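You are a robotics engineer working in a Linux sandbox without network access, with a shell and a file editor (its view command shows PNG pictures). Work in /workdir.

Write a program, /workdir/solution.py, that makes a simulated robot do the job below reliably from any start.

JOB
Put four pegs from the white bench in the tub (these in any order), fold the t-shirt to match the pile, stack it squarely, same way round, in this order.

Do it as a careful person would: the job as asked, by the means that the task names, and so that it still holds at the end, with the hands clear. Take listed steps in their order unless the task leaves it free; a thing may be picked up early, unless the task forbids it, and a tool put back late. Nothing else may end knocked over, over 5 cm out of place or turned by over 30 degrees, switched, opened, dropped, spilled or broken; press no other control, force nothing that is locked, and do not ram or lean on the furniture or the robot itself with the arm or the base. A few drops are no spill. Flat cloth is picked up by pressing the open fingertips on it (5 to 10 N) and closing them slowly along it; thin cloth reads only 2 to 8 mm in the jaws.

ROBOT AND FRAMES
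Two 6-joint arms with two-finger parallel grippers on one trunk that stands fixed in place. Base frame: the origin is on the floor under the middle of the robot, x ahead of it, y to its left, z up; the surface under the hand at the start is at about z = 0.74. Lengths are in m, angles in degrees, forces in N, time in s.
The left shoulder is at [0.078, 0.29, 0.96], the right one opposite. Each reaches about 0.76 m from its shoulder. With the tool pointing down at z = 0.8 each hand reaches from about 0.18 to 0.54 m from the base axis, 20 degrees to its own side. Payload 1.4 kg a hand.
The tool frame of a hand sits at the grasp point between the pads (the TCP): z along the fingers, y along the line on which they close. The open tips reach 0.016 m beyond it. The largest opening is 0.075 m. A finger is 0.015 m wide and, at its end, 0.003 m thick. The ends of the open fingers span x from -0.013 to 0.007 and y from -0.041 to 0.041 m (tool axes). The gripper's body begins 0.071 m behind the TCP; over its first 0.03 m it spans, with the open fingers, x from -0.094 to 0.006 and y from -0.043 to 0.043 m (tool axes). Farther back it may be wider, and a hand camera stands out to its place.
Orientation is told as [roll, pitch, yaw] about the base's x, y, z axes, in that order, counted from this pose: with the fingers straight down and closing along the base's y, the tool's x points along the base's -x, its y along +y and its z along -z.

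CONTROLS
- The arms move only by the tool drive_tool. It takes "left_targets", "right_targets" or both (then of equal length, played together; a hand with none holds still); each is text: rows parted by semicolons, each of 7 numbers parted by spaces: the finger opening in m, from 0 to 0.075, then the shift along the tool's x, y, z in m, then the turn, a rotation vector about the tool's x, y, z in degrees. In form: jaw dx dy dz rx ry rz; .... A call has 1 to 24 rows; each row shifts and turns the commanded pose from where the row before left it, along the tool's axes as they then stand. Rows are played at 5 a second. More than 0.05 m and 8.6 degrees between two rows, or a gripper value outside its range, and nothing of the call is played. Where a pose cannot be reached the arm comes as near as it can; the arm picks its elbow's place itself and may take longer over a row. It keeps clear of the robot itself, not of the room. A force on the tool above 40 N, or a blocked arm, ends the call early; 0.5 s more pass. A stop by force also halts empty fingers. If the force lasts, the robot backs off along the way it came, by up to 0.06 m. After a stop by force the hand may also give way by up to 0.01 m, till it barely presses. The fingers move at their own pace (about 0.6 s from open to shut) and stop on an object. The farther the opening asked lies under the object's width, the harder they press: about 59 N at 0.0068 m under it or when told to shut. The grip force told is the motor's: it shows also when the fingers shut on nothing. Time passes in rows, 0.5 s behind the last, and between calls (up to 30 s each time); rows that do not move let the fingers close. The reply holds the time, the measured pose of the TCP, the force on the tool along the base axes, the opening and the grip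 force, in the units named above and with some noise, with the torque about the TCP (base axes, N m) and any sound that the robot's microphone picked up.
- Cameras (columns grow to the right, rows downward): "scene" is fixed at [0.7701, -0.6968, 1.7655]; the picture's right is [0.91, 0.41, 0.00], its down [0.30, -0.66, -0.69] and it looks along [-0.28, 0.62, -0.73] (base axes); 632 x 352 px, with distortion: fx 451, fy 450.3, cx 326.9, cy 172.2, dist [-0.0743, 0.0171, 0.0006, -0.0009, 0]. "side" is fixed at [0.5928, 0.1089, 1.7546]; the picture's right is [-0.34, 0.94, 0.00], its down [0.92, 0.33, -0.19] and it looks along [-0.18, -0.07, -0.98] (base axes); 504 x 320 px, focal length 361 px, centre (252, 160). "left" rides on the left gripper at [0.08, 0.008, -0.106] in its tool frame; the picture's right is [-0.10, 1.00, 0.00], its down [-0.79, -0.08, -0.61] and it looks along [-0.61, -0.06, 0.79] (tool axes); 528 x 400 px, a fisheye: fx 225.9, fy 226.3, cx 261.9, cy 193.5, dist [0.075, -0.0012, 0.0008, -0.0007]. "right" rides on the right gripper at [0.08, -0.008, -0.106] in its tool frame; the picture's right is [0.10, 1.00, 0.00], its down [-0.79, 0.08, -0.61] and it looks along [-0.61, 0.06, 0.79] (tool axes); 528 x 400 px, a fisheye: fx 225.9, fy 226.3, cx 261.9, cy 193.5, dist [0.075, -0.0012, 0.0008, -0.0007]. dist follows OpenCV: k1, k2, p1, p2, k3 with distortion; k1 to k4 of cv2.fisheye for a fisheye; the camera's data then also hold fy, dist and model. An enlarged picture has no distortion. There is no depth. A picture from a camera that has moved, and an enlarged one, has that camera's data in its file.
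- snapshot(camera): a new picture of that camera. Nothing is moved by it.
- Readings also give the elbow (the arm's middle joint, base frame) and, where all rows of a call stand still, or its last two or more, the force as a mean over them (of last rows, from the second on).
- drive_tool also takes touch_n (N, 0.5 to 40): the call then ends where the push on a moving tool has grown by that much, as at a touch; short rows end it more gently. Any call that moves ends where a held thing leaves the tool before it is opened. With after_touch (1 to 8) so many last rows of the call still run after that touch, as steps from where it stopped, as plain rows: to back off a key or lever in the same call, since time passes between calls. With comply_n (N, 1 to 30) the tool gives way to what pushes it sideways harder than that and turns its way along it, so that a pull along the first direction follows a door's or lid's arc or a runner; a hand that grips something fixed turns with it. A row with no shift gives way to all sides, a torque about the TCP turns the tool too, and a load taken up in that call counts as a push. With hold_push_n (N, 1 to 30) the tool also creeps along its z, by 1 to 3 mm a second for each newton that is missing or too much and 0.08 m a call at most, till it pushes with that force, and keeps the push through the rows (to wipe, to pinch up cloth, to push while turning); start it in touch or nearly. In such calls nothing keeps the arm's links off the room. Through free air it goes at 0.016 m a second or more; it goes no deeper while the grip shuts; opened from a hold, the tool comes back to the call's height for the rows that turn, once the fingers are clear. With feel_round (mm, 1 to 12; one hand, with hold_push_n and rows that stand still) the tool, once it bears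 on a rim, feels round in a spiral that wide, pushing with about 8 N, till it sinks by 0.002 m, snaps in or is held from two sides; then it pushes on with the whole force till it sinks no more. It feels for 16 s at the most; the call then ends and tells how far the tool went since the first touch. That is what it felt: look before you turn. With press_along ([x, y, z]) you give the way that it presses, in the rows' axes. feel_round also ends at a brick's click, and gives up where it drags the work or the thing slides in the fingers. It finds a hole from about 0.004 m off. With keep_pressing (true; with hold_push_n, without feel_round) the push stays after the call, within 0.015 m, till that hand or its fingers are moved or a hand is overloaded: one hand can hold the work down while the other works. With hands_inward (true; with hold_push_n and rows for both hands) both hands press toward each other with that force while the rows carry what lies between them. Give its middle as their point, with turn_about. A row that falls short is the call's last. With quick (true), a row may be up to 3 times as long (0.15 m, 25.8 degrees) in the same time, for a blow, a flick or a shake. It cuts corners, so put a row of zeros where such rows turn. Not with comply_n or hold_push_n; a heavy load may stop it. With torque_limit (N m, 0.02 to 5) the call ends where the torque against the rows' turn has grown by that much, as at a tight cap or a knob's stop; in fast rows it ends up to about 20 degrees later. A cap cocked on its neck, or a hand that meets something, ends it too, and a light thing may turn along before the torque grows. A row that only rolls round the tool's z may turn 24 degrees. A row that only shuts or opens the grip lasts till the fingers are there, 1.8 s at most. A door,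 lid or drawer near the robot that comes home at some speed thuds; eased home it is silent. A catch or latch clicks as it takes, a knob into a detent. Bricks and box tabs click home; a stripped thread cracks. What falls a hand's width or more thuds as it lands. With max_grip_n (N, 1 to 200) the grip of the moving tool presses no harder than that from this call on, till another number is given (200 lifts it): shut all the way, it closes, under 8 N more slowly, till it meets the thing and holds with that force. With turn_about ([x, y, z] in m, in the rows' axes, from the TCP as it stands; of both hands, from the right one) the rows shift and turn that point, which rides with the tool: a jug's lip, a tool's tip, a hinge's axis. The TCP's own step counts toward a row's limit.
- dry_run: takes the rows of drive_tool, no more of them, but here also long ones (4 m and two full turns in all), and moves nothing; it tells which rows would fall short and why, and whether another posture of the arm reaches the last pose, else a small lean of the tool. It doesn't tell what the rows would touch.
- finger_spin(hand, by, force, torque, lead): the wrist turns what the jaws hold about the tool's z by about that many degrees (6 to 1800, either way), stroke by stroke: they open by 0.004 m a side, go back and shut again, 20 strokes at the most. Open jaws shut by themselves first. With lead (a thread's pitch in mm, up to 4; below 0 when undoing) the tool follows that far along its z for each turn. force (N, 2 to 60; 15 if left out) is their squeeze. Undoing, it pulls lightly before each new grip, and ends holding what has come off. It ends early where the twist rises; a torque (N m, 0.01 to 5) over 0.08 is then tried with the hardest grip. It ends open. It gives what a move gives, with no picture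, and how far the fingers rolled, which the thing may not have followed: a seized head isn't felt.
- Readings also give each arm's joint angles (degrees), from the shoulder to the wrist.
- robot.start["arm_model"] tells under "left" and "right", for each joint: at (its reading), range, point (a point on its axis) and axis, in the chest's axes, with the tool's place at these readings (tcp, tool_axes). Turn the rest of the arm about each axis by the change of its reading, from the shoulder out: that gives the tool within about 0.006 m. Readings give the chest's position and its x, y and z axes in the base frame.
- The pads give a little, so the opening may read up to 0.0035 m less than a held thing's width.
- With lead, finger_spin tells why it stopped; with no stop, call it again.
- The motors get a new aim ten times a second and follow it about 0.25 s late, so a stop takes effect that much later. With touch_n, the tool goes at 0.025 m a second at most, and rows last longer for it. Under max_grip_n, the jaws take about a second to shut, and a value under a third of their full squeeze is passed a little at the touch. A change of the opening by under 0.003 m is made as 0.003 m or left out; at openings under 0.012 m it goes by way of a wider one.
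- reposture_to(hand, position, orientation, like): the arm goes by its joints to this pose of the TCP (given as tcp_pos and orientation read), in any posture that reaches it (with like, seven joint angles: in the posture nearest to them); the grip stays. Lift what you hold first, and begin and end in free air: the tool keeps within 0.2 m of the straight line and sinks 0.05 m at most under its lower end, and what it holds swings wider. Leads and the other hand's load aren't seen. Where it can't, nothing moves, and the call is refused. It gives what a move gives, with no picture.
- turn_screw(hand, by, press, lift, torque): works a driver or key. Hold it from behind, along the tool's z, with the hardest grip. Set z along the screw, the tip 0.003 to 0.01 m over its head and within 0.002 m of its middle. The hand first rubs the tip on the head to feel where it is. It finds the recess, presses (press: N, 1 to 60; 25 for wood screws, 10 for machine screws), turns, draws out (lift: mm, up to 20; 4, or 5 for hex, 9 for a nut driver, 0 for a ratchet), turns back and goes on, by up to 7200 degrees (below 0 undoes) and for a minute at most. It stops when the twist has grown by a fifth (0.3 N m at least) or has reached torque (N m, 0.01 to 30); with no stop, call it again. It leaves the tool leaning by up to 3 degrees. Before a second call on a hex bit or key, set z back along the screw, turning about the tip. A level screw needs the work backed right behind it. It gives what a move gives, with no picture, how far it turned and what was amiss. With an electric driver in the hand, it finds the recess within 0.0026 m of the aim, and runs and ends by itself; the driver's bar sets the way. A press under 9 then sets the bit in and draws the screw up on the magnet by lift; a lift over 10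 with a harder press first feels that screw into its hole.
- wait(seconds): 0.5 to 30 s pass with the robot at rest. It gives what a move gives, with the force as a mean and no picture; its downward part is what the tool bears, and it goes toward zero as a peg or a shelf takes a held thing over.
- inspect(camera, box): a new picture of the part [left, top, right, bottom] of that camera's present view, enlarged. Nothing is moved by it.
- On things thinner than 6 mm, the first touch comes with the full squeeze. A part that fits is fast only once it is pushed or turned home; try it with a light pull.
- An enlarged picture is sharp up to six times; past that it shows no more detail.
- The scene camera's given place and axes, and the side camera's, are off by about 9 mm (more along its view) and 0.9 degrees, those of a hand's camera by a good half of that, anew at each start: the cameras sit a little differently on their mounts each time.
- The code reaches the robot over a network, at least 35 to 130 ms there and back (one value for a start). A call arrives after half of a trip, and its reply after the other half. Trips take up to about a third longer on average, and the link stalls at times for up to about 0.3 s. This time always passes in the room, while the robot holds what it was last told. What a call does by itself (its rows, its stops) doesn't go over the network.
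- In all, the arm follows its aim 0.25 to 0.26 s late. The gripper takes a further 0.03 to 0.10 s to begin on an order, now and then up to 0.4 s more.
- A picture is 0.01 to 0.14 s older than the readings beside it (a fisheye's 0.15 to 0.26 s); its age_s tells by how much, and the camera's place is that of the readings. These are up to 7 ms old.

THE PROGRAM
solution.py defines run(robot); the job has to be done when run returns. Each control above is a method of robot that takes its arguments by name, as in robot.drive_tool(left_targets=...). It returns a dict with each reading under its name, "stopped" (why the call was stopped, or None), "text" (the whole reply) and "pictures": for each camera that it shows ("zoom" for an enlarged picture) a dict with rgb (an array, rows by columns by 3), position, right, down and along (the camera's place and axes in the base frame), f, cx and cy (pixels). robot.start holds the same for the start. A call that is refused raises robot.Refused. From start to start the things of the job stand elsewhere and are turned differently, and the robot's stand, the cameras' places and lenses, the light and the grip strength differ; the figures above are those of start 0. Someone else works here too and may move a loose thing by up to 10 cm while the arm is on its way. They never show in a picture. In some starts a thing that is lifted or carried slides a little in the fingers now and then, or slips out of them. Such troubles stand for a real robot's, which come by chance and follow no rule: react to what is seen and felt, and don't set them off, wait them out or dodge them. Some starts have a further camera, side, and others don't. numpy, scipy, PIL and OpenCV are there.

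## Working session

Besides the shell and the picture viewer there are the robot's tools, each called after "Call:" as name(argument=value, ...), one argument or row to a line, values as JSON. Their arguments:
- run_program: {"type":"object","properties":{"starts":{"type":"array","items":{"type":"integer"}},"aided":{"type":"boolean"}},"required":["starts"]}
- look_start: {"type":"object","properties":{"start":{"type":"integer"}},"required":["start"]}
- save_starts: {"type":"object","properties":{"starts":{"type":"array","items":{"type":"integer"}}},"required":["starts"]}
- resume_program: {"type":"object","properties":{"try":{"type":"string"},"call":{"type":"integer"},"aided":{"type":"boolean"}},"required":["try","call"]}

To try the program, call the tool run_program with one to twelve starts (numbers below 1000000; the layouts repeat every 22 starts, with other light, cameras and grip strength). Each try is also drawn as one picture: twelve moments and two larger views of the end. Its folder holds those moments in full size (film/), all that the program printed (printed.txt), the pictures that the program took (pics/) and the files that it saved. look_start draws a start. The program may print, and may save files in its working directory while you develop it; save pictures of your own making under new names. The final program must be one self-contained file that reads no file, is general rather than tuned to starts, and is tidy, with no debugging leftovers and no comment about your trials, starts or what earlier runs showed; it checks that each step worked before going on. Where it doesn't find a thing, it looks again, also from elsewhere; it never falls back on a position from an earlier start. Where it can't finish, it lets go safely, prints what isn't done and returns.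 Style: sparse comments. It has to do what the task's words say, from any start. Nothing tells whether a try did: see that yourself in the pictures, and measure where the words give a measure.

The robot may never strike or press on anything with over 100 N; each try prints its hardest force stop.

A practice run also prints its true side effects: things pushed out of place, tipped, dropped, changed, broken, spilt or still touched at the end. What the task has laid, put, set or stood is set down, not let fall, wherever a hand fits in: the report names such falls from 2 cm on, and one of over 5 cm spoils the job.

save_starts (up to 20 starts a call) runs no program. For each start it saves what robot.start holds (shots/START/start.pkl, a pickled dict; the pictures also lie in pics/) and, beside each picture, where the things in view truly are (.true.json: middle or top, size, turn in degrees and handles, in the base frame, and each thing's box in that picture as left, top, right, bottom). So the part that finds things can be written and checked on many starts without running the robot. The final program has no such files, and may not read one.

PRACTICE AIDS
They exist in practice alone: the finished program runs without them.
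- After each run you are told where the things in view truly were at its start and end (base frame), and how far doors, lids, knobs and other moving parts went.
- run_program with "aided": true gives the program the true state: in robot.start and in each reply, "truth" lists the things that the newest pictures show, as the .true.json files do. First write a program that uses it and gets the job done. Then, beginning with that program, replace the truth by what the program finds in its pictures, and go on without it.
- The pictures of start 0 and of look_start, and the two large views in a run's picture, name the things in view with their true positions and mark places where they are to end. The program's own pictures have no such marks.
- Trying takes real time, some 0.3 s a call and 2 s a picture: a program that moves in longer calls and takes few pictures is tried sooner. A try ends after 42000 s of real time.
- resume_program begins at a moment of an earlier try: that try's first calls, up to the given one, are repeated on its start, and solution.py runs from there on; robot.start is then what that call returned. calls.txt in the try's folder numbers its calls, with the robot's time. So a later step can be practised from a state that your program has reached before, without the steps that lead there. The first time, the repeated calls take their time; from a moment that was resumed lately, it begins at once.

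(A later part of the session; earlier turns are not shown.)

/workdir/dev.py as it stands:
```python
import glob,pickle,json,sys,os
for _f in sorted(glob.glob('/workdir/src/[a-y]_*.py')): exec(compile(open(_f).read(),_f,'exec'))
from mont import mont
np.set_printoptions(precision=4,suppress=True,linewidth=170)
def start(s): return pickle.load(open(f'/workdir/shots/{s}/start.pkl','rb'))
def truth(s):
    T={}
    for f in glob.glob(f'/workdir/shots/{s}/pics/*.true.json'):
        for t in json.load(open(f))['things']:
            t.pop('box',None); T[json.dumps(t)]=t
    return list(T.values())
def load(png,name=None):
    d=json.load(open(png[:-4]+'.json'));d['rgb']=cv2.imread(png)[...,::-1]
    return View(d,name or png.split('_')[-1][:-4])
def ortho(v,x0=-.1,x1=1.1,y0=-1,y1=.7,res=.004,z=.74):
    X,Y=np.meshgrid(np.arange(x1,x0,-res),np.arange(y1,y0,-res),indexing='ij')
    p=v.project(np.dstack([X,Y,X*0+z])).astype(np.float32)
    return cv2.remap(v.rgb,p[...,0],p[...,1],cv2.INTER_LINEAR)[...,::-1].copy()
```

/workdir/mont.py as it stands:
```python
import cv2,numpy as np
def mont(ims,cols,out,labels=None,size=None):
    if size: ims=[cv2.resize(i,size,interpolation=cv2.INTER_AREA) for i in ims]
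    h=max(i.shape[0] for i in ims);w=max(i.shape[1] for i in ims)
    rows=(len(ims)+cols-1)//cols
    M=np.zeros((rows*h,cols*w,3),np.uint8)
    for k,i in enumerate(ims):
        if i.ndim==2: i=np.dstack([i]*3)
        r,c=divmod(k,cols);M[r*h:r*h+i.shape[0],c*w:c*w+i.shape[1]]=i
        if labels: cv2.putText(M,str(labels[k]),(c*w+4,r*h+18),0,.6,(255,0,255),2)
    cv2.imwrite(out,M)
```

```bash
cd /workdir; for s in 2 6 12 15 17 19 11 100 257 1001 9999 999999; do d=$(ls -d runs/*_start$s | tail -1); echo $d $(grep '] look' $d/log.txt | grep -o "lies_open': [0-9.]*" | cut -d' ' -f2) $(grep -c STOP $d/log.txt) $(tail -1 $d/log.txt | cut -c1-20); done
```

```text
runs/008_start2 0.18 0.61 0.49 0.58 0 [69 108s 3039] look
runs/008_start6 0.18 0.38 0.59 0 [53 86s 2752] look {
runs/008_start12 0.18 0.57 0.43 0.41 1 [69 91s 2737] look {
runs/008_start15 0.18 0.67 0.3 0.31 0 [65 91s 2786] look {
runs/008_start17 0.18 0.62 0.58 0.59 2 [72 94s 2697] look {
runs/008_start19 0.18 0.61 0.29 0.23 1 [64 88s 2498] look {
runs/008_start11 0.18 0.35 0.49 0.66 0 [72 94s 2696] look {
runs/008_start100 0.18 0.33 0.52 0.65 0 [70 94s 2742] look {
runs/008_start257 0.18 0.28 0.55 1 [56 85s 2940] look {
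runs/008_start1001 0.18 0.39 0.36 0.7 0.7 4 [83 115s 2939] look
runs/008_start9999 0.18 0.3 0.23 2 [57 79s 2529] look {
runs/008_start999999 0.18 0.63 0.65 0.53 0 [79 112s 3018] look
```

```bash
cd /workdir && ls && ls runs | tail -20 && wc -l src/*.py exp/*.py dev.py mont.py fake.py
```

```text
__pycache__
build.sh
dev.py
exp
fake.py
faketest.py
mkwhich.py
mont.py
pics
runs
shots
solution.py
src
start0
tmp
v
007_start19
007_start2
007_start3
007_start4
007_start5
007_start6
007_start8
007_start9
008_start100
008_start1001
008_start11
008_start12
008_start15
008_start17
008_start19
008_start2
008_start257
008_start6
008_start9999
008_start999999
  136 src/a_kin.py
   59 src/b_cam.py
  150 src/c_body.py
   23 exp/cal.py
   23 exp/cal2.py
   28 exp/devlib.py
   26 exp/e1.py
   50 exp/e2.py
   26 exp/e3.py
  143 exp/e4.py
   30 exp/pnp.py
    4 exp/which.py
   18 dev.py
   11 mont.py
   37 fake.py
  764 total
```

```bash
cd /workdir && cat src/a_kin.py src/b_cam.py src/c_body.py
```

```text
import cv2
import numpy as np
from scipy import ndimage, optimize
from scipy.spatial import cKDTree
from scipy.spatial.transform import Rotation

HANDS = ("left", "right")
SIGN = {"left": 1.0, "right": -1.0}
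OTHER = {"left": "right", "right": "left"}
UP = np.array([0.0, 0.0, 1.0])
DOWNWARD = np.diag([-1.0, 1.0, -1.0])
BENCH = 0.74
OPEN = 0.075
TIP = 0.016
HAND_BALLS = np.array([[-0.044, 0, -0.166, 0.04], [-0.044, 0, -0.105, 0.05],
                       [0.035, 0, -0.118, 0.012], [0.087, 0, -0.116, 0.018]])
FINGER_BALLS = np.array([[-0.072, 0.018, -0.068, 0.025], [-0.018, 0.018, -0.062, 0.025],
                         [-0.012, 0.01, -0.028, 0.016], [-0.003, 0.002, 0.003, 0.011]])


class Failure(Exception):
    """A step could not be done."""


# ---------------------------------------------------------------- geometry

def unit(v):
    v = np.asarray(v, float)
    return v / (np.linalg.norm(v, axis=-1, keepdims=True) + 1e-12)


def norm(v):
    return np.linalg.norm(v, axis=-1)


def wrap(angle, period=360.0):
    return (angle + period / 2) % period - period / 2


def heading(v):
    return float(np.degrees(np.arctan2(v[1], v[0])))


def way(angle):
    return np.array([np.cos(np.radians(angle)), np.sin(np.radians(angle))])


def at(xy, z):
    return np.array([xy[0], xy[1], z], float)


def turn(vector):
    return Rotation.from_rotvec(np.array(vector, float), degrees=True).as_matrix()


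def turn_of(matrix):
    return Rotation.from_matrix(matrix).as_rotvec(degrees=True)


def facing(yaw, lean=0.0, toward=None):
    """Tool axes: fingers down, turned by yaw, then with the tips leant toward a heading."""
    toward = yaw if toward is None else toward
    return turn(at(way(toward - 90), 0) * lean) @ turn(UP * yaw) @ DOWNWARD


class Arm:
    """Kinematics of one arm, from the robot's arm model."""

    def __init__(self, hand, model, chest):
        self.hand = hand
        keep = [0, 1, 3, 4, 5, 6]
        self.q0 = np.array(model["at"], float)[keep]
        self.range = np.array(model["range"], float)[keep]
        self.point = np.array(model["point"], float)[keep] + chest
        self.axis = unit(np.array(model["axis"], float)[keep])
        self.tcp0 = np.array(model["tcp"], float) + chest
        self.axes0 = Rotation.from_matrix(np.array(model["tool_axes"], float).T).as_matrix()
        p, a = self.point, self.axis
        along = np.linalg.lstsq(np.c_[a[4], -a[5]], p[5] - p[4], rcond=None)[0][0]
        wrist = p[4] + along * a[4]
        self.base = p[0][:2]
        self.offset = self.axes0.T @ (self.tcp0 - wrist)
        self.shoulder = np.array([norm(p[1][:2] - self.base), p[1][2]])
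        self.links = [norm(p[2] - p[1]), norm(p[3] - p[2]), norm(wrist - p[3])]
        out = at(unit(wrist[:2] - self.base), 0)
        self.sense = np.sign([a[0][2], 1, 1, 1, a[4] @ np.cross(unit(wrist - p[3]), np.cross(UP, out)),
                              a[5] @ self.axes0[:, 2]])
        self.zero = np.zeros(6)
        self.zero = self.q0 - self.solve(self.tcp0, self.axes0)[0]

    def chain(self, q):
        """The tool's pose, and a point and the axis of each joint."""
        rot, shift, points, axes = np.eye(3), np.zeros(3), [], []
        steps = turn(self.axis * (np.asarray(q) - self.q0)[:, None])
        for point, axis, step in zip(self.point, self.axis, steps):
            points.append(rot @ point + shift)
            axes.append(rot @ axis)
            rot, shift = rot @ step, rot @ (point - step @ point) + shift
        return rot @ self.tcp0 + shift, rot @ self.axes0, np.array(points), np.array(axes)

    def forward(self, q):
        return self.chain(q)[:2]

    def balls(self, q, jaw=OPEN):
        """Balls (x, y, z, radius) that cover the arm; the last four are the fingers' ends."""
        pos, axes, p, _ = self.chain(q)
        share = np.linspace(0.2, 1, 5)[:, None]
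        links = np.vstack([p[1] + (p[2] - p[1]) * share, p[2] + (p[3] - p[2]) * share, p[4]])
        finger = FINGER_BALLS + [0, jaw / 2, 0, 0]
        hand = np.vstack([HAND_BALLS, np.stack([finger, finger * [1, -1, 1, 1]], 1).reshape(-1, 4)])
        return np.vstack([np.c_[links, np.full(11, 0.048)], np.c_[pos + hand[:, :3] @ axes.T, hand[:, 3]]])

    def solve(self, pos, axes):
        """Joint angles for a pose, and the room (degrees) left to the nearest limit."""
        wrist = pos - axes @ self.offset
        flat = wrist[:2] - self.base
        radius = np.hypot(*flat) + 1e-9
        c, s = flat / radius
        x, _, z = (np.array([[c, s, 0], [-s, c, 0], [0, 0, 1]]) @ axes).T
        pitch, side = np.arctan2(-z[2], z[0]), np.arcsin(np.clip(z[1], -1, 1))
        cp, sp = np.cos(pitch), np.sin(pitch)
        roll = np.arctan2(x[0] * z[1] * cp + x[1] * (z[2] * sp - z[0] * cp) - x[2] * z[1] * sp,
                          x[0] * sp + x[2] * cp)
        upper, fore, last = self.links
        r, h = radius - last * cp - self.shoulder[0], wrist[2] + last * sp - self.shoulder[1]
        cos_bend = (r * r + h * h - upper ** 2 - fore ** 2) / (2 * upper * fore)
        bend = np.arccos(np.clip(cos_bend, -1, 1))
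        first = -np.arctan2(h, r) - np.arctan2(fore * np.sin(bend), upper + fore * np.cos(bend))
        raw = np.degrees([np.arctan2(s, c), first, bend, pitch - first - bend, side, roll])
        middle = self.range.mean(1)
        q = middle + wrap(self.zero + self.sense * raw - middle)
        room = min((q - self.range[:, 0]).min(), (self.range[:, 1] - q).min())
        return q, room - 200 * max(cos_bend - 1, 0)

    def bearing(self, xy):
        return heading(np.asarray(xy)[:2] - self.base)
# ---------------------------------------------------------------- cameras

class View:
    """One picture with its lens and its (correctable) pose."""

    def __init__(self, picture, name):
        self.name = name
        self.rgb = np.ascontiguousarray(picture["rgb"], np.uint8)
        self.pos = np.array(picture["position"], float)
        axes = np.array([picture["right"], picture["down"], picture["along"]], float).T
        self.axes = Rotation.from_matrix(axes).as_matrix()
        self.told = (self.pos.copy(), self.axes.copy())
        self.focal = np.array([picture["f"], picture.get("fy", picture["f"])], float)
        self.centre = np.array([picture["cx"], picture["cy"]], float) - 0.5
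        self.model = picture.get("model")
        self.dist = np.array(picture.get("dist", np.zeros(5)), float)
        self.size = np.array(self.rgb.shape[1::-1])

    def _bend(self, xy):
        k, r2 = self.dist, (xy ** 2).sum(-1, keepdims=True)
        x, y = xy[..., :1], xy[..., 1:]
        shear = np.concatenate([2 * k[2] * x * y + k[3] * (r2 + 2 * x * x),
                                k[2] * (r2 + 2 * y * y) + 2 * k[3] * x * y], -1)
        return xy * (1 + r2 * (k[0] + r2 * (k[1] + r2 * k[4]))) + shear

    def _spread(self, angle):
        k, a2 = self.dist, angle ** 2
        return angle * (1 + a2 * (k[0] + a2 * (k[1] + a2 * (k[2] + a2 * k[3]))))

    def project(self, points):
        c = (np.asarray(points, float) - self.pos) @ self.axes
        if self.model == "fisheye":
            r = norm(c[..., :2])[..., None] + 1e-12
            angle = np.arctan2(r, c[..., 2:])
            xy, seen = c[..., :2] / r * self._spread(angle), angle < 1.05
        else:
            xy = c[..., :2] / np.maximum(c[..., 2:], 1e-6)
            seen = norm(xy)[..., None] < 1.6
            xy = self._bend(np.clip(xy, -2, 2))
        return np.where(seen, xy * self.focal + self.centre, -1e4)

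    def local_rays(self, pixels):
        goal = (np.asarray(pixels, float) - self.centre) / self.focal
        if self.model == "fisheye":
            r = norm(goal)[..., None] + 1e-12
            table = np.linspace(0, 1.5, 300)
            angle = np.interp(r, self._spread(table), table)
            return np.concatenate([goal / r * np.sin(angle), np.cos(angle)], -1)
        xy = goal.copy()
        for _ in range(10):
            xy += goal - self._bend(xy)
        return unit(np.concatenate([xy, np.ones_like(xy[..., :1])], -1))

    def ground(self, pixels, z=BENCH):
        rays = self.local_rays(pixels) @ self.axes.T
        return (self.pos + rays * ((z - self.pos[2]) / np.minimum(rays[..., 2], -1e-3))[..., None])[..., :2]

    def inside(self, pixels, border=0):
        return ((pixels >= border) & (pixels <= self.size - 1 - border)).all(-1)
# ---------------------------------------------------------------- motion

def blend(a, b, share):
    return a[0] + (b[0] - a[0]) * share, a[1] @ turn(turn_of(a[1].T @ b[1]) * share)


def gap(a, b):
    return norm(b[0] - a[0]), norm(turn_of(a[1].T @ b[1]))


def apart(a, b):
    return (norm(a[:, None, :3] - b[None, :, :3]) - a[:, None, 3] - b[None, :, 3]).min()


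class Room:
    """What the arms have to keep clear of."""

    def __init__(self):
        self.boxes = {"trunk": (np.array([0, 0, 0.87]), 0.0, np.array([0.125, 0.38, 0.027]))}
        self.walls = []

    def clearance(self, balls):
        free = balls[4:]
        room = [(free[:-4, 2] - free[:-4, 3]).min() - BENCH]
        for centre, yaw, half in self.boxes.values():
            off = np.abs((free[:, :3] - centre) @ turn(UP * yaw)) - half
            room.append((norm(np.maximum(off, 0)) + np.minimum(off.max(1), 0) - free[:, 3]).min())
        room += [(limit - balls[:, :2] @ normal - balls[:, 3]).min() for normal, limit in self.walls]
        return min(room)


class Body:
    """Drives the arms along poses given in the base frame."""

    def __init__(self, robot):
        self.robot = robot
        self.now = robot.start
        self.room = Room()
        chest = np.array(self.now["chest position"], float)
        self.arm = {h: Arm(h, self.now["arm_model"][h], chest) for h in HANDS}
        self.aim = {h: self.pose(h) for h in HANDS}
        self.jaw = {h: OPEN for h in HANDS}

    def pose(self, hand):
        angles = self.now[hand + "_orientation"]
        return (np.array(self.now[hand + "_tcp_pos"], float),
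                Rotation.from_euler("xyz", angles, degrees=True).as_matrix() @ DOWNWARD)

    def width(self, hand):
        return self.now[hand + "_gripper_width"]

    def force(self, hand):
        return np.array(self.now.get(hand + "_mean force", self.now[hand + "_contact_force"]), float)

    def play(self, paths, **options):
        """Plays rows of (position, axes[, jaw]); tells whether all of them ran."""
        count = max(len(p) for p in paths.values())
        paths = {h: list(p) + [p[-1]] * (count - len(p)) for h, p in paths.items() if len(p)}
        for rows in np.array_split(np.arange(count), -(-count // 24)):
            call, quick = dict(options), False
            for hand, path in paths.items():
                text = []
                for pos, axes, *jaw in (path[i] for i in rows):
                    last_pos, last_axes = self.aim[hand]
                    shift, spin = last_axes.T @ (pos - last_pos), turn_of(last_axes.T @ axes)
                    quick |= bool(norm(shift) > 0.0499 or norm(spin) > 8.55)
                    self.aim[hand] = (np.array(pos), np.array(axes))
                    self.jaw[hand] = float(np.clip(jaw[0], 0, OPEN)) if jaw else self.jaw[hand]
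                    text.append(" ".join("%.5f" % v for v in (self.jaw[hand], *shift, *spin)))
                call[hand + "_targets"] = "; ".join(text)
            if quick:
                call["quick"] = True
            self.now = self.robot.drive_tool(**call)
            if self.now["stopped"] or "out of reach" in self.now["text"]:
                log("STOP", [l for l in self.now["text"].split("\n") if "stopped" in l or "reach" in l])  #DEV
                for hand in paths:
                    self.aim[hand] = self.pose(hand)
                return False
        return True

    def route(self, stations, speed=0.24, spin=42.0, begin=None):
        """Rows through the stations of each hand, kept in step between the hands."""
        last = {h: (begin or self.aim)[h] for h in stations}
        paths = {h: [] for h in stations}
        for i in range(max(len(s) for s in stations.values())):
            goal = {h: s[min(i, len(s) - 1)] for h, s in stations.items()}
            gaps = np.array([gap(last[h], goal[h]) for h in goal])
            count = max(1, int(np.ceil((gaps / [speed, spin]).max() * 5 - 1e-6)))
            for h in goal:
                paths[h] += [(*blend(last[h], goal[h], (k + 1) / count), *goal[h][2:]) for k in range(count)]
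            last = goal
        return paths

    def go(self, stations, speed=0.24, spin=42.0, **options):
        return self.play(self.route(stations, speed, spin), **options)

    def grip(self, jaws, rows=1, **options):
        return self.play({h: [(*self.aim[h], self.jaw[h] + (jaw - self.jaw[h]) * (k + 1) / rows)
                              for k in range(rows)] for h, jaw in jaws.items()}, **options)

    def leaning(self, hand, pos, yaw=None, least=0.0, room=4.0):
        """The pose at pos that leans outward no more than the arm needs."""
        arm = self.arm[hand]
        out = arm.bearing(pos)
        for lean in np.arange(least, 130, 2.0):
            axes = facing(out if yaw is None else yaw, lean, out)
            q, left = arm.solve(pos, axes)
            if left > room and q[2] > 30:
                return np.array(pos, float), axes
        raise Failure("the %s arm cannot reach %s" % (hand, np.round(pos, 2)))

    def clearance(self, joints, jaws=None):
        """The least room that arms at these joint angles leave to each other and to the room."""
        jaws = {**self.jaw, **(jaws or {})}
        balls = {h: self.arm[h].balls(joints[h] if h in joints else self.arm[h].solve(*self.aim[h])[0], jaws[h])
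                 for h in HANDS}
        return min([apart(*balls.values())] + [self.room.clearance(balls[h]) for h in joints])

    def swing(self, goals, pace=1.0, begin=None):
        """Rows that take each hand to its goal by its joints, bending round what is in the way."""
        share = np.linspace(0, 1, 13)
        first = {h: self.arm[h].solve(*(begin or self.aim)[h][:2])[0] for h in goals}
        last = {h: self.arm[h].solve(*goals[h][:2])[0] for h in goals}
        jaws = {h: goal[2] for h, goal in goals.items() if len(goal) > 2}

        def between(s, bulge):
            return {h: np.clip(first[h] + (last[h] - first[h]) * s + bulge[h] * np.sin(np.pi * s),
                               *(self.arm[h].range + [1, -1]).T) for h in goals}

        need = min(0.02, self.clearance(first, jaws), self.clearance(last, jaws)) - 0.002
        dice, best = np.random.default_rng(0), None
        for attempt in range(60):
            bulge = {h: dice.normal([-0.4, -0.4, 0, 0, 0, 0], [0.7, 0.5, 0.7, 0.5, 0.4, 0.4]) * min(attempt * 2, 30)
                     for h in goals}
            room = min(self.clearance(between(s, bulge), jaws) for s in share[1:-1])
            if best is None or room > best[0]:
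                best = room, bulge
            if room >= need:
                break
        if best[0] < min(need, 0) - 0.012:
            raise Failure("no clear way for the arm")
        effort, samples = np.zeros(12), [between(s, best[1]) for s in share]
        for h in goals:
            q = np.array([sample[h] for sample in samples])
            poses = [self.arm[h].forward(row) for row in q]
            gaps = np.c_[[gap(a, b) for a, b in zip(poses, poses[1:])], np.abs(np.diff(q, axis=0)).max(1)]
            effort = np.maximum(effort, (gaps / [0.12, 21, 22]).max(1))
        done = np.r_[0, np.cumsum(effort + 1e-9)]
        steps = np.interp(np.linspace(0, done[-1], int(np.ceil(done[-1] / pace)) + 1)[1:], done, share)
        return {h: [(*self.arm[h].forward(between(s, best[1])[h]), *goals[h][2:]) for s in steps] for h in goals}
```

```bash
cd /workdir && cat exp/e4.py exp/devlib.py | cut -c1-220 && cat dev.py mont.py build.sh
```

```text
PARK=[40,-28,56,81,84,98]
def join(*parts):
    return {h:sum((p[h] for p in parts),[]) for h in parts[0]}
def ends(p): return {h:r[-1][:2] for h,r in p.items()}
def park(b,hands=HANDS,begin=None): return b.swing({h:(*b.arm[h].forward(PARK),.06) for h in hands},begin=begin)
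def pegs_truth(b):
    tub=things('peg tub')[0]; tp=np.array(tub['top'])
    for k,p in enumerate(things('peg')):
        c=np.array(p['centre']); h='left'; arm=b.arm[h]
        out=arm.bearing(c); yaw=out+wrap(p['yaw']-out,180)
        g=b.leaning(h,at(c,.76),yaw)
        g=(g[0]+UP*abs(g[1][2,1])*.02,g[1])
        up=b.leaning(h,at(c,.84),yaw)
        a=b.swing({h:(*up,.045)},.7); a=join(a,b.route({h:[g,g,(*g,0)]},begin=ends(a))); b.play(a); w=b.width(h)
        tq=tp[:2]-.015*way(arm.bearing(tp))+way(arm.bearing(tp)+90)*.012*(k-1.5)
        t=b.leaning(h,at(tq,.785),room=1); tu=b.leaning(h,at(tq,.85),room=1)
        b.go({h:[up,tu,t,t,(*t,.03),tu]},.3,60); log('peg',c,w)
RES=.004
GX,GY=np.meshgrid(np.arange(.05,.95,RES),np.arange(-.8,.6,RES),indexing='ij')
def teal_mask(v,off):
    p=v.project(np.dstack([GX+off[0],GY+off[1],GX*0+.747])).astype(np.float32)
    im=cv2.remap(v.rgb,p[...,0],p[...,1],cv2.INTER_LINEAR).astype(float)
    c=im[50:150,120:280].reshape(-1,3);c=c[c.sum(1)>=np.percentile(c.sum(1),70)];n=im/np.median(c,0)
    return n,(n[...,1]>1.35*n[...,0]+.01)&(n[...,2]>1.25*n[...,0])&(n[...,1]>.75*n[...,2])
def outline(v,off):
    n,m=teal_mask(v,off)
    m=ndimage.binary_fill_holes(ndimage.binary_closing(m,iterations=2));m=ndimage.binary_opening(m)
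    lab,k=ndimage.label(m);c=shirt()['centre'];d=np.hypot(GX-c[0],GY-c[1])+(lab==0)*9
    m=(lab==lab.flat[np.argmin(d)])&(d<.4)
    ct=max(cv2.findContours(m.astype(np.uint8),cv2.RETR_EXTERNAL,cv2.CHAIN_APPROX_NONE)[0],key=len)[:,0]
    return np.c_[GX[ct[:,1],0],GY[0,ct[:,0]]],np.c_[GX[m],GY[m]]
def zoom(robot,cam,v,c,r=.34):
    p=v.project(np.array([at(c[:2]+r*way(a),.74) for a in range(0,360,30)]));p=p[p[:,0]>-9000]
    lo=np.clip(p.min(0),0,v.size-30);hi=np.clip(p.max(0),lo+29,v.size)
    try: robot.inspect(camera=cam,box=[int(x) for x in(*lo,*hi)])
    except robot.Refused as e: log('refused',e)
def look(b,off):
    r=b.robot;V={c:View(r.snapshot(camera=c)['pictures'][c],c) for c in('left','right','scene','side')}
    t=shirt();c=np.array(t['centre']);O=outline(V['side'],off);logshirt('look')
    for cam in V: zoom(r,cam,V[cam],c,norm(O[0]-c[:2]).max()+.04)
    return t,O
def pinches(b,h,xy,closing,want):
    arm=b.arm[h];out=[]
    for dev in range(-75,91,15):
        for half in(0,180):
            yaw=want+wrap(closing-90+dev+half-want)
            if abs(yaw-want)>85: continue
            for lean in sorted(range(-40,41,5),key=abs):
                ax=facing(yaw,lean);pos=at(xy,BENCH+.002)-ax[:,2]*TIP+UP*.008*abs(np.sin(np.radians(lean)))
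                q,room=arm.solve(pos,ax);q2,room2=arm.solve(pos+UP*.07,ax)
                if min(room,room2)>4 and min(q[2],q2[2],arm.solve(pos-UP*.013,ax)[0][2])>26:
                    out.append((abs(dev)+.7*abs(lean)+.1*abs(yaw-want),yaw,pos,ax,arm.balls(q,.06),lean,dev));break
    return sorted(out,key=lambda c:c[0])
def apart(A,B): return (norm(A[:,None,:3]-B[None,:,:3])-A[:,None,3]-B[None,:,3]).min()
def plan_pair(b,pts,O,inset):
    G=[]
    for p in pts:
        e=O[0][np.argmin(norm(O[0]-p))];e=e if norm(e-p)<.03 else p
        near=O[1][norm(O[1]-e)<.06];inw=unit(near.mean(0)-e+.02*(O[1].mean(0)-e));G.append((e+inw*inset,heading(inw)))
    best=None
    for g in(G,G[::-1]):
        rot=wrap(heading(g[0][0]-g[1][0])-90)
        if abs(rot)>115: continue
        C=[pinches(b,h,*k,rot-SIGN[h]*15) for h,k in zip(HANDS,g)]
        for l in C[0]:
            for r in C[1]:
                c=l[0]+r[0]+abs(rot)*.5
                if (best is None or c<best[0]) and apart(l[4],r[4])>.012: best=(c,rot,{'left':l,'right':r})
    return best
def held(b,x,z,span,yaw,y0=0): return {h:[b.leaning(h,[x,y0+SIGN[h]*span/2,z],yaw[h])] for h in HANDS}
def fling(b,plan,near,jaw,nclose,dynamic,guess):
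    _,rot,C=plan
    log('plan',round(rot),[(C[h][2],round(C[h][1]),C[h][5],C[h][6]) for h in HANDS])
    P=lambda dz,j:{h:[(C[h][2]+UP*dz,C[h][3],j)] for h in HANDS}
    a=b.swing({h:v[0] for h,v in P(.07,jaw).items()})
    a=join(a,P(.05,jaw),P(.02,jaw),P(0,jaw),P(-.011,jaw),P(-.012,jaw),*[P(-.012+.0002*(k+1),jaw*(1-(k+1)/nclose)) for k in range(nclose)])
    if not b.play(a): b.go(join(P(.02,jaw),P(-.01,jaw),P(-.01,0)))
    log('pinched',[(b.pose(h)[0][2],b.force(h)[2],b.width(h),b.now[h+'_grasp_force']) for h in HANDS])
    yaw={h:C[h][1]-rot for h in HANDS};mid=(C['left'][2]+C['right'][2])/2;span=norm(C['left'][2]-C['right'][2]);sp=max(span,guess,.2)
    st=P(.05,0)
    for s in(.25,.5,.75,1):
        m=mid+(np.array([.5,0,1.2])-mid)*s;r=rot*(1-s);d=span+(sp-span)*s
        st=join(st,{h:[b.leaning(h,m+at(way(90+r),0)*SIGN[h]*d/2,yaw[h]+r)] for h in HANDS})
    b.go(st,.4,80)
    if min(b.width(h) for h in HANDS)>.0012:
        for k in range(8):
            ten=(b.force('right')[1]-b.force('left')[1])/2;ms=b.pose('left')[0][1]-b.pose('right')[0][1]
            log('stretch',sp,ms,ten,[b.width(h) for h in HANDS])
            if ten>5.5 or sp>.6: break
            sp+=.03; b.go(held(b,.5,1.2,sp,yaw))
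        sp=ms-.012
    shot(b.robot,'scene','left');logshirt('hang')
    t=shirt();L=.42 if t is None else np.clip(2.1*(1.2-t['centre'][2]),.25,.44)
    xe=near+.06;xf=min(xe+L+.03,.66)
    if dynamic:
        a=b.route(held(b,.36,1.2,sp,yaw),.4,100);a=join(a,b.route(held(b,xf,.8+L,sp,yaw),.72,125,ends(a)))
    else: a=b.route(held(b,xf,.78+L,sp,yaw),.3,60)
    st=join(*[held(b,xf+(xe+.03-xf)*s,.78+L*(1-s),sp,yaw) for s in(.33,.66,1)])
    a=join(a,b.route(st,.53 if dynamic else .35,100,ends(a)))
    e=held(b,xe,.763,sp,yaw);a=join(a,b.route(join(e,e),.2,100,ends(a)))
    e={h:[(*v[0],jaw),(v[0][0]+UP*.03,v[0][1]),(v[0][0]+UP*.09,v[0][1])] for h,v in e.items()};a=join(a,e)
    a=join(a,b.route(held(b,max(xe,.32),1.0,max(sp,.36),{h:-SIGN[h]*40 for h in HANDS}),.5,100,ends(a)))
    b.play(a); b.play(park(b))
def quad(O):
    H=cv2.convexHull(O.astype(np.float32))[:,0].astype(float);H=list(H)
    while len(H)>4:
        A=np.array(H);u,w=np.roll(A,1,0)-A,np.roll(A,-1,0)-A;H.pop(int(np.argmin(np.abs(u[:,0]*w[:,1]-u[:,1]*w[:,0]))))
    return np.array(H)
def run(robot):
    robot=Spy(robot); b=Body(robot)
    sid=which(robot); var=VAR[sid]; log('start',sid,var)
    near={2:.2,6:.26,12:.29,15:.27,17:.26,19:.21,11:.2}[sid%22]
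    b.play(park(b))
    V={c:View(robot.snapshot(camera=c)['pictures'][c],c) for c in('left','right','scene','side')}
    n,_=teal_mask(V['side'],(0,0));red=(n[...,0]>1.7*n[...,1])&(n[...,0]>1.6*n[...,2]);off=[]
    for p in things('peg'):
        m=red&(np.hypot(GX-p['centre'][0],GY-p['centre'][1])<.058)
        if m.sum()>20: off.append([GX[m].mean()-p['centre'][0],GY[m].mean()-p['centre'][1]])
    off=np.median(off,0);log('off',off)
    pegs_truth(b); b.play(park(b))
    for it in range(6):
        t,O=look(b,off);oc=np.array(t['own_corners'])[:,:2]
        if it==5 or time.time()-_T0>2500: break
        depth=np.array([norm(O[0]-p).min() for p in oc]);cand=[]
        if var['truth']:
            if it==0: cand.append((oc[2:],.36))
            if depth[:2].max()<.03: cand.append((oc[:2],.24))
            if it>0 and depth[2:].max()<.02: cand.append((oc[2:]*.65+.35*np.array(t['neck'][:2]),.2))
            cand.append((oc[:2],.2))
        Q=quad(O[0]);pairs=[(i,(i+1)%4) for i in range(4)]
        if it==0 and not var['truth']: cand+=[(Q[[i,i+2]],.2) for i in sorted((0,1),key=lambda i:-abs(Q[i,1]-Q[i+2,1]))]
        pairs.sort(key=lambda p:(Q[list(p),0].max()<near+.13)*1-norm(Q[p[0]]-Q[p[1]]))
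        cand+=[(Q[list(p)],.2) for p in pairs]
        for pts,guess in cand:
            plan=plan_pair(b,pts,O,var['inset'])
            if plan: break
            log('no plan',pts.tolist())
        else: break
        log('pick',np.round(pts,3).tolist(),depth)
        try: fling(b,plan,near,var['jaw'],var['nclose'],var['dyn'],guess)
        except Exception:
            log(traceback.format_exc()); b.grip({h:.06 for h in HANDS}); b.play(park(b))
VAR={s:dict(truth=k<8,dyn=k%2,jaw=(.06,.045)[k//2%2],inset=(.02,.018)[k//2%2],nclose=(4,2,4)[k//4]) for k,s in enumerate([2,6,12,15,17,19,11,100,257,1001,9999,999999])}
import time, traceback, pickle, base64, zlib
np.set_printoptions(precision=3,suppress=True,linewidth=200)
_T0=time.time(); _S={'t':0,'n':0,'truth':None}
def log(*a):
    with open('log.txt','a') as f: print('[%d %.0fs %.0f]'%(_S['n'],_S['t'],time.time()-_T0),*[np.round(x,4) if isinstance(x,float) else x for x in a],file=f)
class Spy:
    def __init__(s,r):
        s.r=r; s.start=dict(r.start); s.Refused=r.Refused; _S['truth']=r.start.get('truth')
        s.start.setdefault('arm_model',ARM_MODEL)
    def __getattr__(s,k):
        def f(**kw):
            _S['n']+=1
            o=getattr(s.r,k)(**kw)
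            _S['t']=o.get('time_s',_S['t'])
            if 'truth' in o: _S['truth']=o['truth']
            for l in o['text'].split('\n'):
                if k in('drive_tool','wait','reposture_to') and not l.startswith(('left_','right_','chest','time_s')) and 'allow a turn' not in l: log('  >',l[:150])
            return o
        return f
def things(name): return [t for t in _S['truth'] or [] if t['name']==name]
def shirt():
    t=things('teal t-shirt'); return t[0] if t else None
def logshirt(tag):
    t=shirt()
    log(tag,{k:v for k,v in t.items() if k in('own_corners','neck','lies_open','top_z') or k not in('name','centre','corners')} if t else None)
def shot(robot,*cams):
    for c in cams: robot.snapshot(camera=c)
ARM_MODEL= {'left': {'at': [28.35, 11.27, 0.0, 86.38, 82.1, 89.56, 28.29], 'range': [[-148.0, 173.0], [-88.0, 118.0], [0.0, 0.0], [2.0, 175.0], [-88.0, 88.0], [2.0, 178.0], [-118.0, 118.0]], 'point': [[0.06, 0.3, -0.0409
import glob,pickle,json,sys,os
for _f in sorted(glob.glob('/workdir/src/[a-y]_*.py')): exec(compile(open(_f).read(),_f,'exec'))
from mont import mont
np.set_printoptions(precision=4,suppress=True,linewidth=170)
def start(s): return pickle.load(open(f'/workdir/shots/{s}/start.pkl','rb'))
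def truth(s):
    T={}
    for f in glob.glob(f'/workdir/shots/{s}/pics/*.true.json'):
        for t in json.load(open(f))['things']:
            t.pop('box',None); T[json.dumps(t)]=t
    return list(T.values())
def load(png,name=None):
    d=json.load(open(png[:-4]+'.json'));d['rgb']=cv2.imread(png)[...,::-1]
    return View(d,name or png.split('_')[-1][:-4])
def ortho(v,x0=-.1,x1=1.1,y0=-1,y1=.7,res=.004,z=.74):
    X,Y=np.meshgrid(np.arange(x1,x0,-res),np.arange(y1,y0,-res),indexing='ij')
    p=v.project(np.dstack([X,Y,X*0+z])).astype(np.float32)
    return cv2.remap(v.rgb,p[...,0],p[...,1],cv2.INTER_LINEAR)[...,::-1].copy()
import cv2,numpy as np
def mont(ims,cols,out,labels=None,size=None):
    if size: ims=[cv2.resize(i,size,interpolation=cv2.INTER_AREA) for i in ims]
    h=max(i.shape[0] for i in ims);w=max(i.shape[1] for i in ims)
    rows=(len(ims)+cols-1)//cols
    M=np.zeros((rows*h,cols*w,3),np.uint8)
    for k,i in enumerate(ims):
        if i.ndim==2: i=np.dstack([i]*3)
        r,c=divmod(k,cols);M[r*h:r*h+i.shape[0],c*w:c*w+i.shape[1]]=i
        if labels: cv2.putText(M,str(labels[k]),(c*w+4,r*h+18),0,.6,(255,0,255),2)
    cv2.imwrite(out,M)
#!/bin/bash
# usage: build.sh main.py
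cd /workdir; : > solution.py
for f in src/[a-y]_*.py "$@"; do cat $f >> solution.py; printf '\n\n' >> solution.py; done
python3 -m py_compile solution.py; date
```

```bash
cd /workdir && cut -c1-330 runs/008_start100/log.txt; ls runs/008_start100/pics | grep png | tr '\n' ' '; cut -c1-110 runs/008_start100/calls.txt | grep -v snapshot | grep -v inspect | tail -32
```

```text
[0 0s 0] start 100 {'truth': True, 'dyn': 1, 'jaw': 0.045, 'inset': 0.018, 'nclose': 2}
[5 2s 10] off [0.001 0.006]
[7 9s 30] peg [0.451 0.417 0.748] 0.0143
[9 16s 51] peg [ 0.368 -0.01   0.748] 0.0147
[11 23s 73] peg [0.518 0.046 0.748] 0.0138
[13 29s 90] peg [0.46  0.266 0.748] 0.0139
[18 32s 99] look {'top_z': 0.828, 'own_corners': [[0.486, -0.237, 0.742], [0.568, -0.232, 0.745], [0.604, -0.276, 0.741], [0.458, -0.17, 0.741]], 'lies_open': 0.18, 'neck': [0.65, -0.157, 0.749]}
[22 32s 103] pick [[0.604, -0.276], [0.458, -0.17]] [0.021 0.052 0.004 0.011]
[22 32s 103] plan 55 [(array([ 0.459, -0.167,  0.759]), -20, 40, -75), (array([ 0.595, -0.263,  0.76 ]), 9, 15, 0)]
[23 41s 779] pinched [(np.float64(0.7604), np.float64(1.7), 0.0043, 58.5), (np.float64(0.764), np.float64(3.9), 0.0065, 14.6)]
[24 44s 959] stretch 0.36 0.3452 0.55 [0.0042, 0.0043]
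[25 44s 996] stretch 0.39 0.3622 3.2 [0.0042, 0.0043]
[26 45s 1030] stretch 0.42 0.3824 3.5 [0.0042, 0.0043]
[27 46s 1059] stretch 0.45 0.3922 5.7 [0.0042, 0.0043]
[29 46s 1069] hang {'top_z': 1.216, 'own_corners': [[0.45, -0.062, 1.043], [0.477, -0.162, 1.122], [0.518, -0.223, 1.08], [0.506, 0.199, 1.183]], 'lies_open': 0.18, 'neck': [0.499, -0.027, 1.056]}
[35 53s 1400] look {'top_z': 0.794, 'own_corners': [[0.427, -0.084, 0.742], [0.39, -0.157, 0.749], [0.453, -0.222, 0.741], [0.361, 0.19, 0.741]], 'lies_open': 0.33, 'neck': [0.481, -0.034, 0.743]}
[39 53s 1407] pick [[0.463, -0.156], [0.403, 0.112]] [0.055 0.038 0.01  0.01 ]
[39 53s 1407] plan 10 [(array([0.403, 0.094, 0.758]), 0, 0, 0), (array([ 0.448, -0.152,  0.758]), 78, 0, 0)]
[40 62s 1856] pinched [(np.float64(0.7597), np.float64(6.0), 0.005, 16.6), (np.float64(0.758), np.float64(3.9), 0.0037, 17.2)]
[41 64s 1929] stretch 0.2501 0.25 -0.8 [0.0046, 0.0034]
[42 65s 1952] stretch 0.2801 0.2647 2.5 [0.0048, 0.0034]
[43 66s 1971] stretch 0.3101 0.2756 3.4 [0.0048, 0.0034]
[44 67s 1992] stretch 0.3401 0.2863 6.45 [0.0048, 0.0034]
[46 67s 1997] hang {'top_z': 1.239, 'own_corners': [[0.46, 0.113, 0.861], [0.475, -0.065, 0.849], [0.514, -0.18, 1.124], [0.521, 0.128, 1.064]], 'lies_open': 0.17, 'neck': [0.559, 0.021, 1.173]}
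[52 73s 2124] look {'top_z': 0.794, 'own_corners': [[0.528, 0.167, 0.745], [0.609, -0.102, 0.745], [0.414, -0.182, 0.758], [0.468, 0.11, 0.757]], 'lies_open': 0.52, 'neck': [0.439, 0.026, 0.771]}
[56 73s 2129] pick [[0.528, 0.167], [0.609, -0.102]] [0.025 0.014 0.006 0.067]
[56 73s 2129] plan 15 [(array([0.527, 0.174, 0.759]), 8, 5, 0), (array([ 0.593, -0.102,  0.76 ]), 21, 25, 0)]
[57 82s 2376] pinched [(np.float64(0.7596), np.float64(3.9), 0.0046, 57.6), (np.float64(0.7584), np.float64(3.4), 0.0046, 9.1)]
[58 84s 2459] stretch 0.2834 0.2821 0.7 [0.0043, 0.0046]
[59 86s 2487] stretch 0.3134 0.2984 0.9 [0.0045, 0.0046]
[60 86s 2509] stretch 0.3434 0.3112 3.65 [0.0045, 0.0046]
[61 87s 2534] stretch 0.3734 0.3204 5.0 [0.0045, 0.0048]
[62 88s 2561] stretch 0.4034 0.3279 8.2 [0.0045, 0.0048]
[64 88s 2568] hang {'top_z': 1.234, 'own_corners': [[0.498, 0.157, 1.195], [0.515, -0.152, 1.198], [0.501, -0.184, 0.899], [0.48, 0.19, 0.929]], 'lies_open': 0.16, 'neck': [0.486, 0.021, 0.857]}
[70 94s 2742] look {'top_z': 0.771, 'own_corners': [[0.365, 0.147, 0.756], [0.369, -0.148, 0.75], [0.586, -0.238, 0.749], [0.566, 0.207, 0.762]], 'lies_open': 0.65, 'neck': [0.652, 0.029, 0.742]}
000_left.png 000_right.png 000_scene.png 000_side.png 002_left.png 003_right.png 004_scene.png 005_side.png 019_left.png 020_right.png 021_scene.png 022_side.png 023_zoom.png 024_zoom.png 025_zoom.png 026_zoom.png 033_scene.png 034_left.png 038_left.png 039_right.png 040_scene.png 041_side.png 042_zoom.png 043_zoom.png 044_zoom.png 045_zoom.png 052_scene.png 053_left.png 057_left.png 058_right.png 059_scene.png 060_side.png 061_zoom.png 062_zoom.png 063_zoom.png 064_zoom.png 073_scene.png 074_left.png 078_left.png 079_right.png 080_scene.png 081_side.png 082_zoom.png 083_zoom.png 084_zoom.png 085_zoom.png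 1 1.7 s drive_tool
6 5.5 s drive_tool
7 8.7 s drive_tool
8 12.1 s drive_tool
9 16.4 s drive_tool
10 19.5 s drive_tool
11 23.4 s drive_tool
12 26.0 s drive_tool
13 29.3 s drive_tool
14 31.5 s drive_tool
23 41.0 s drive_tool
24 43.5 s drive_tool
25 44.3 s drive_tool
26 45.0 s drive_tool
27 45.8 s drive_tool
30 51.1 s drive_tool
31 52.8 s drive_tool
40 62.1 s drive_tool
41 64.3 s drive_tool
42 65.2 s drive_tool
43 66.0 s drive_tool
44 66.8 s drive_tool
47 71.3 s drive_tool
48 73.0 s drive_tool
57 82.3 s drive_tool
58 84.5 s drive_tool
59 85.5 s drive_tool
60 86.2 s drive_tool
61 87.0 s drive_tool
62 88.0 s drive_tool
65 92.5 s drive_tool
66 94.3 s drive_tool
```

```bash
cd /workdir && cat > tmp/a8.py <<'E'
exec(open('dev.py').read())
ims=[];lab=[]
for s in [2,6,12,15,17,19,11,100,257,1001,9999,999999]:
    Z=sorted(glob.glob(f'runs/008_start{s}/pics/*_zoom.png'))
    Z=Z[3::4]
    for i,z in enumerate(Z[1:]):
        v=load(z); ims.append(ortho(v,.15,.8,-.36,.36,.003,.745)); lab.append(f'{s}:{i+1}')
mont(ims,7,'v/a.png',lab)
print(len(ims))
E
python3 tmp/a8.py
```

```text
34
```

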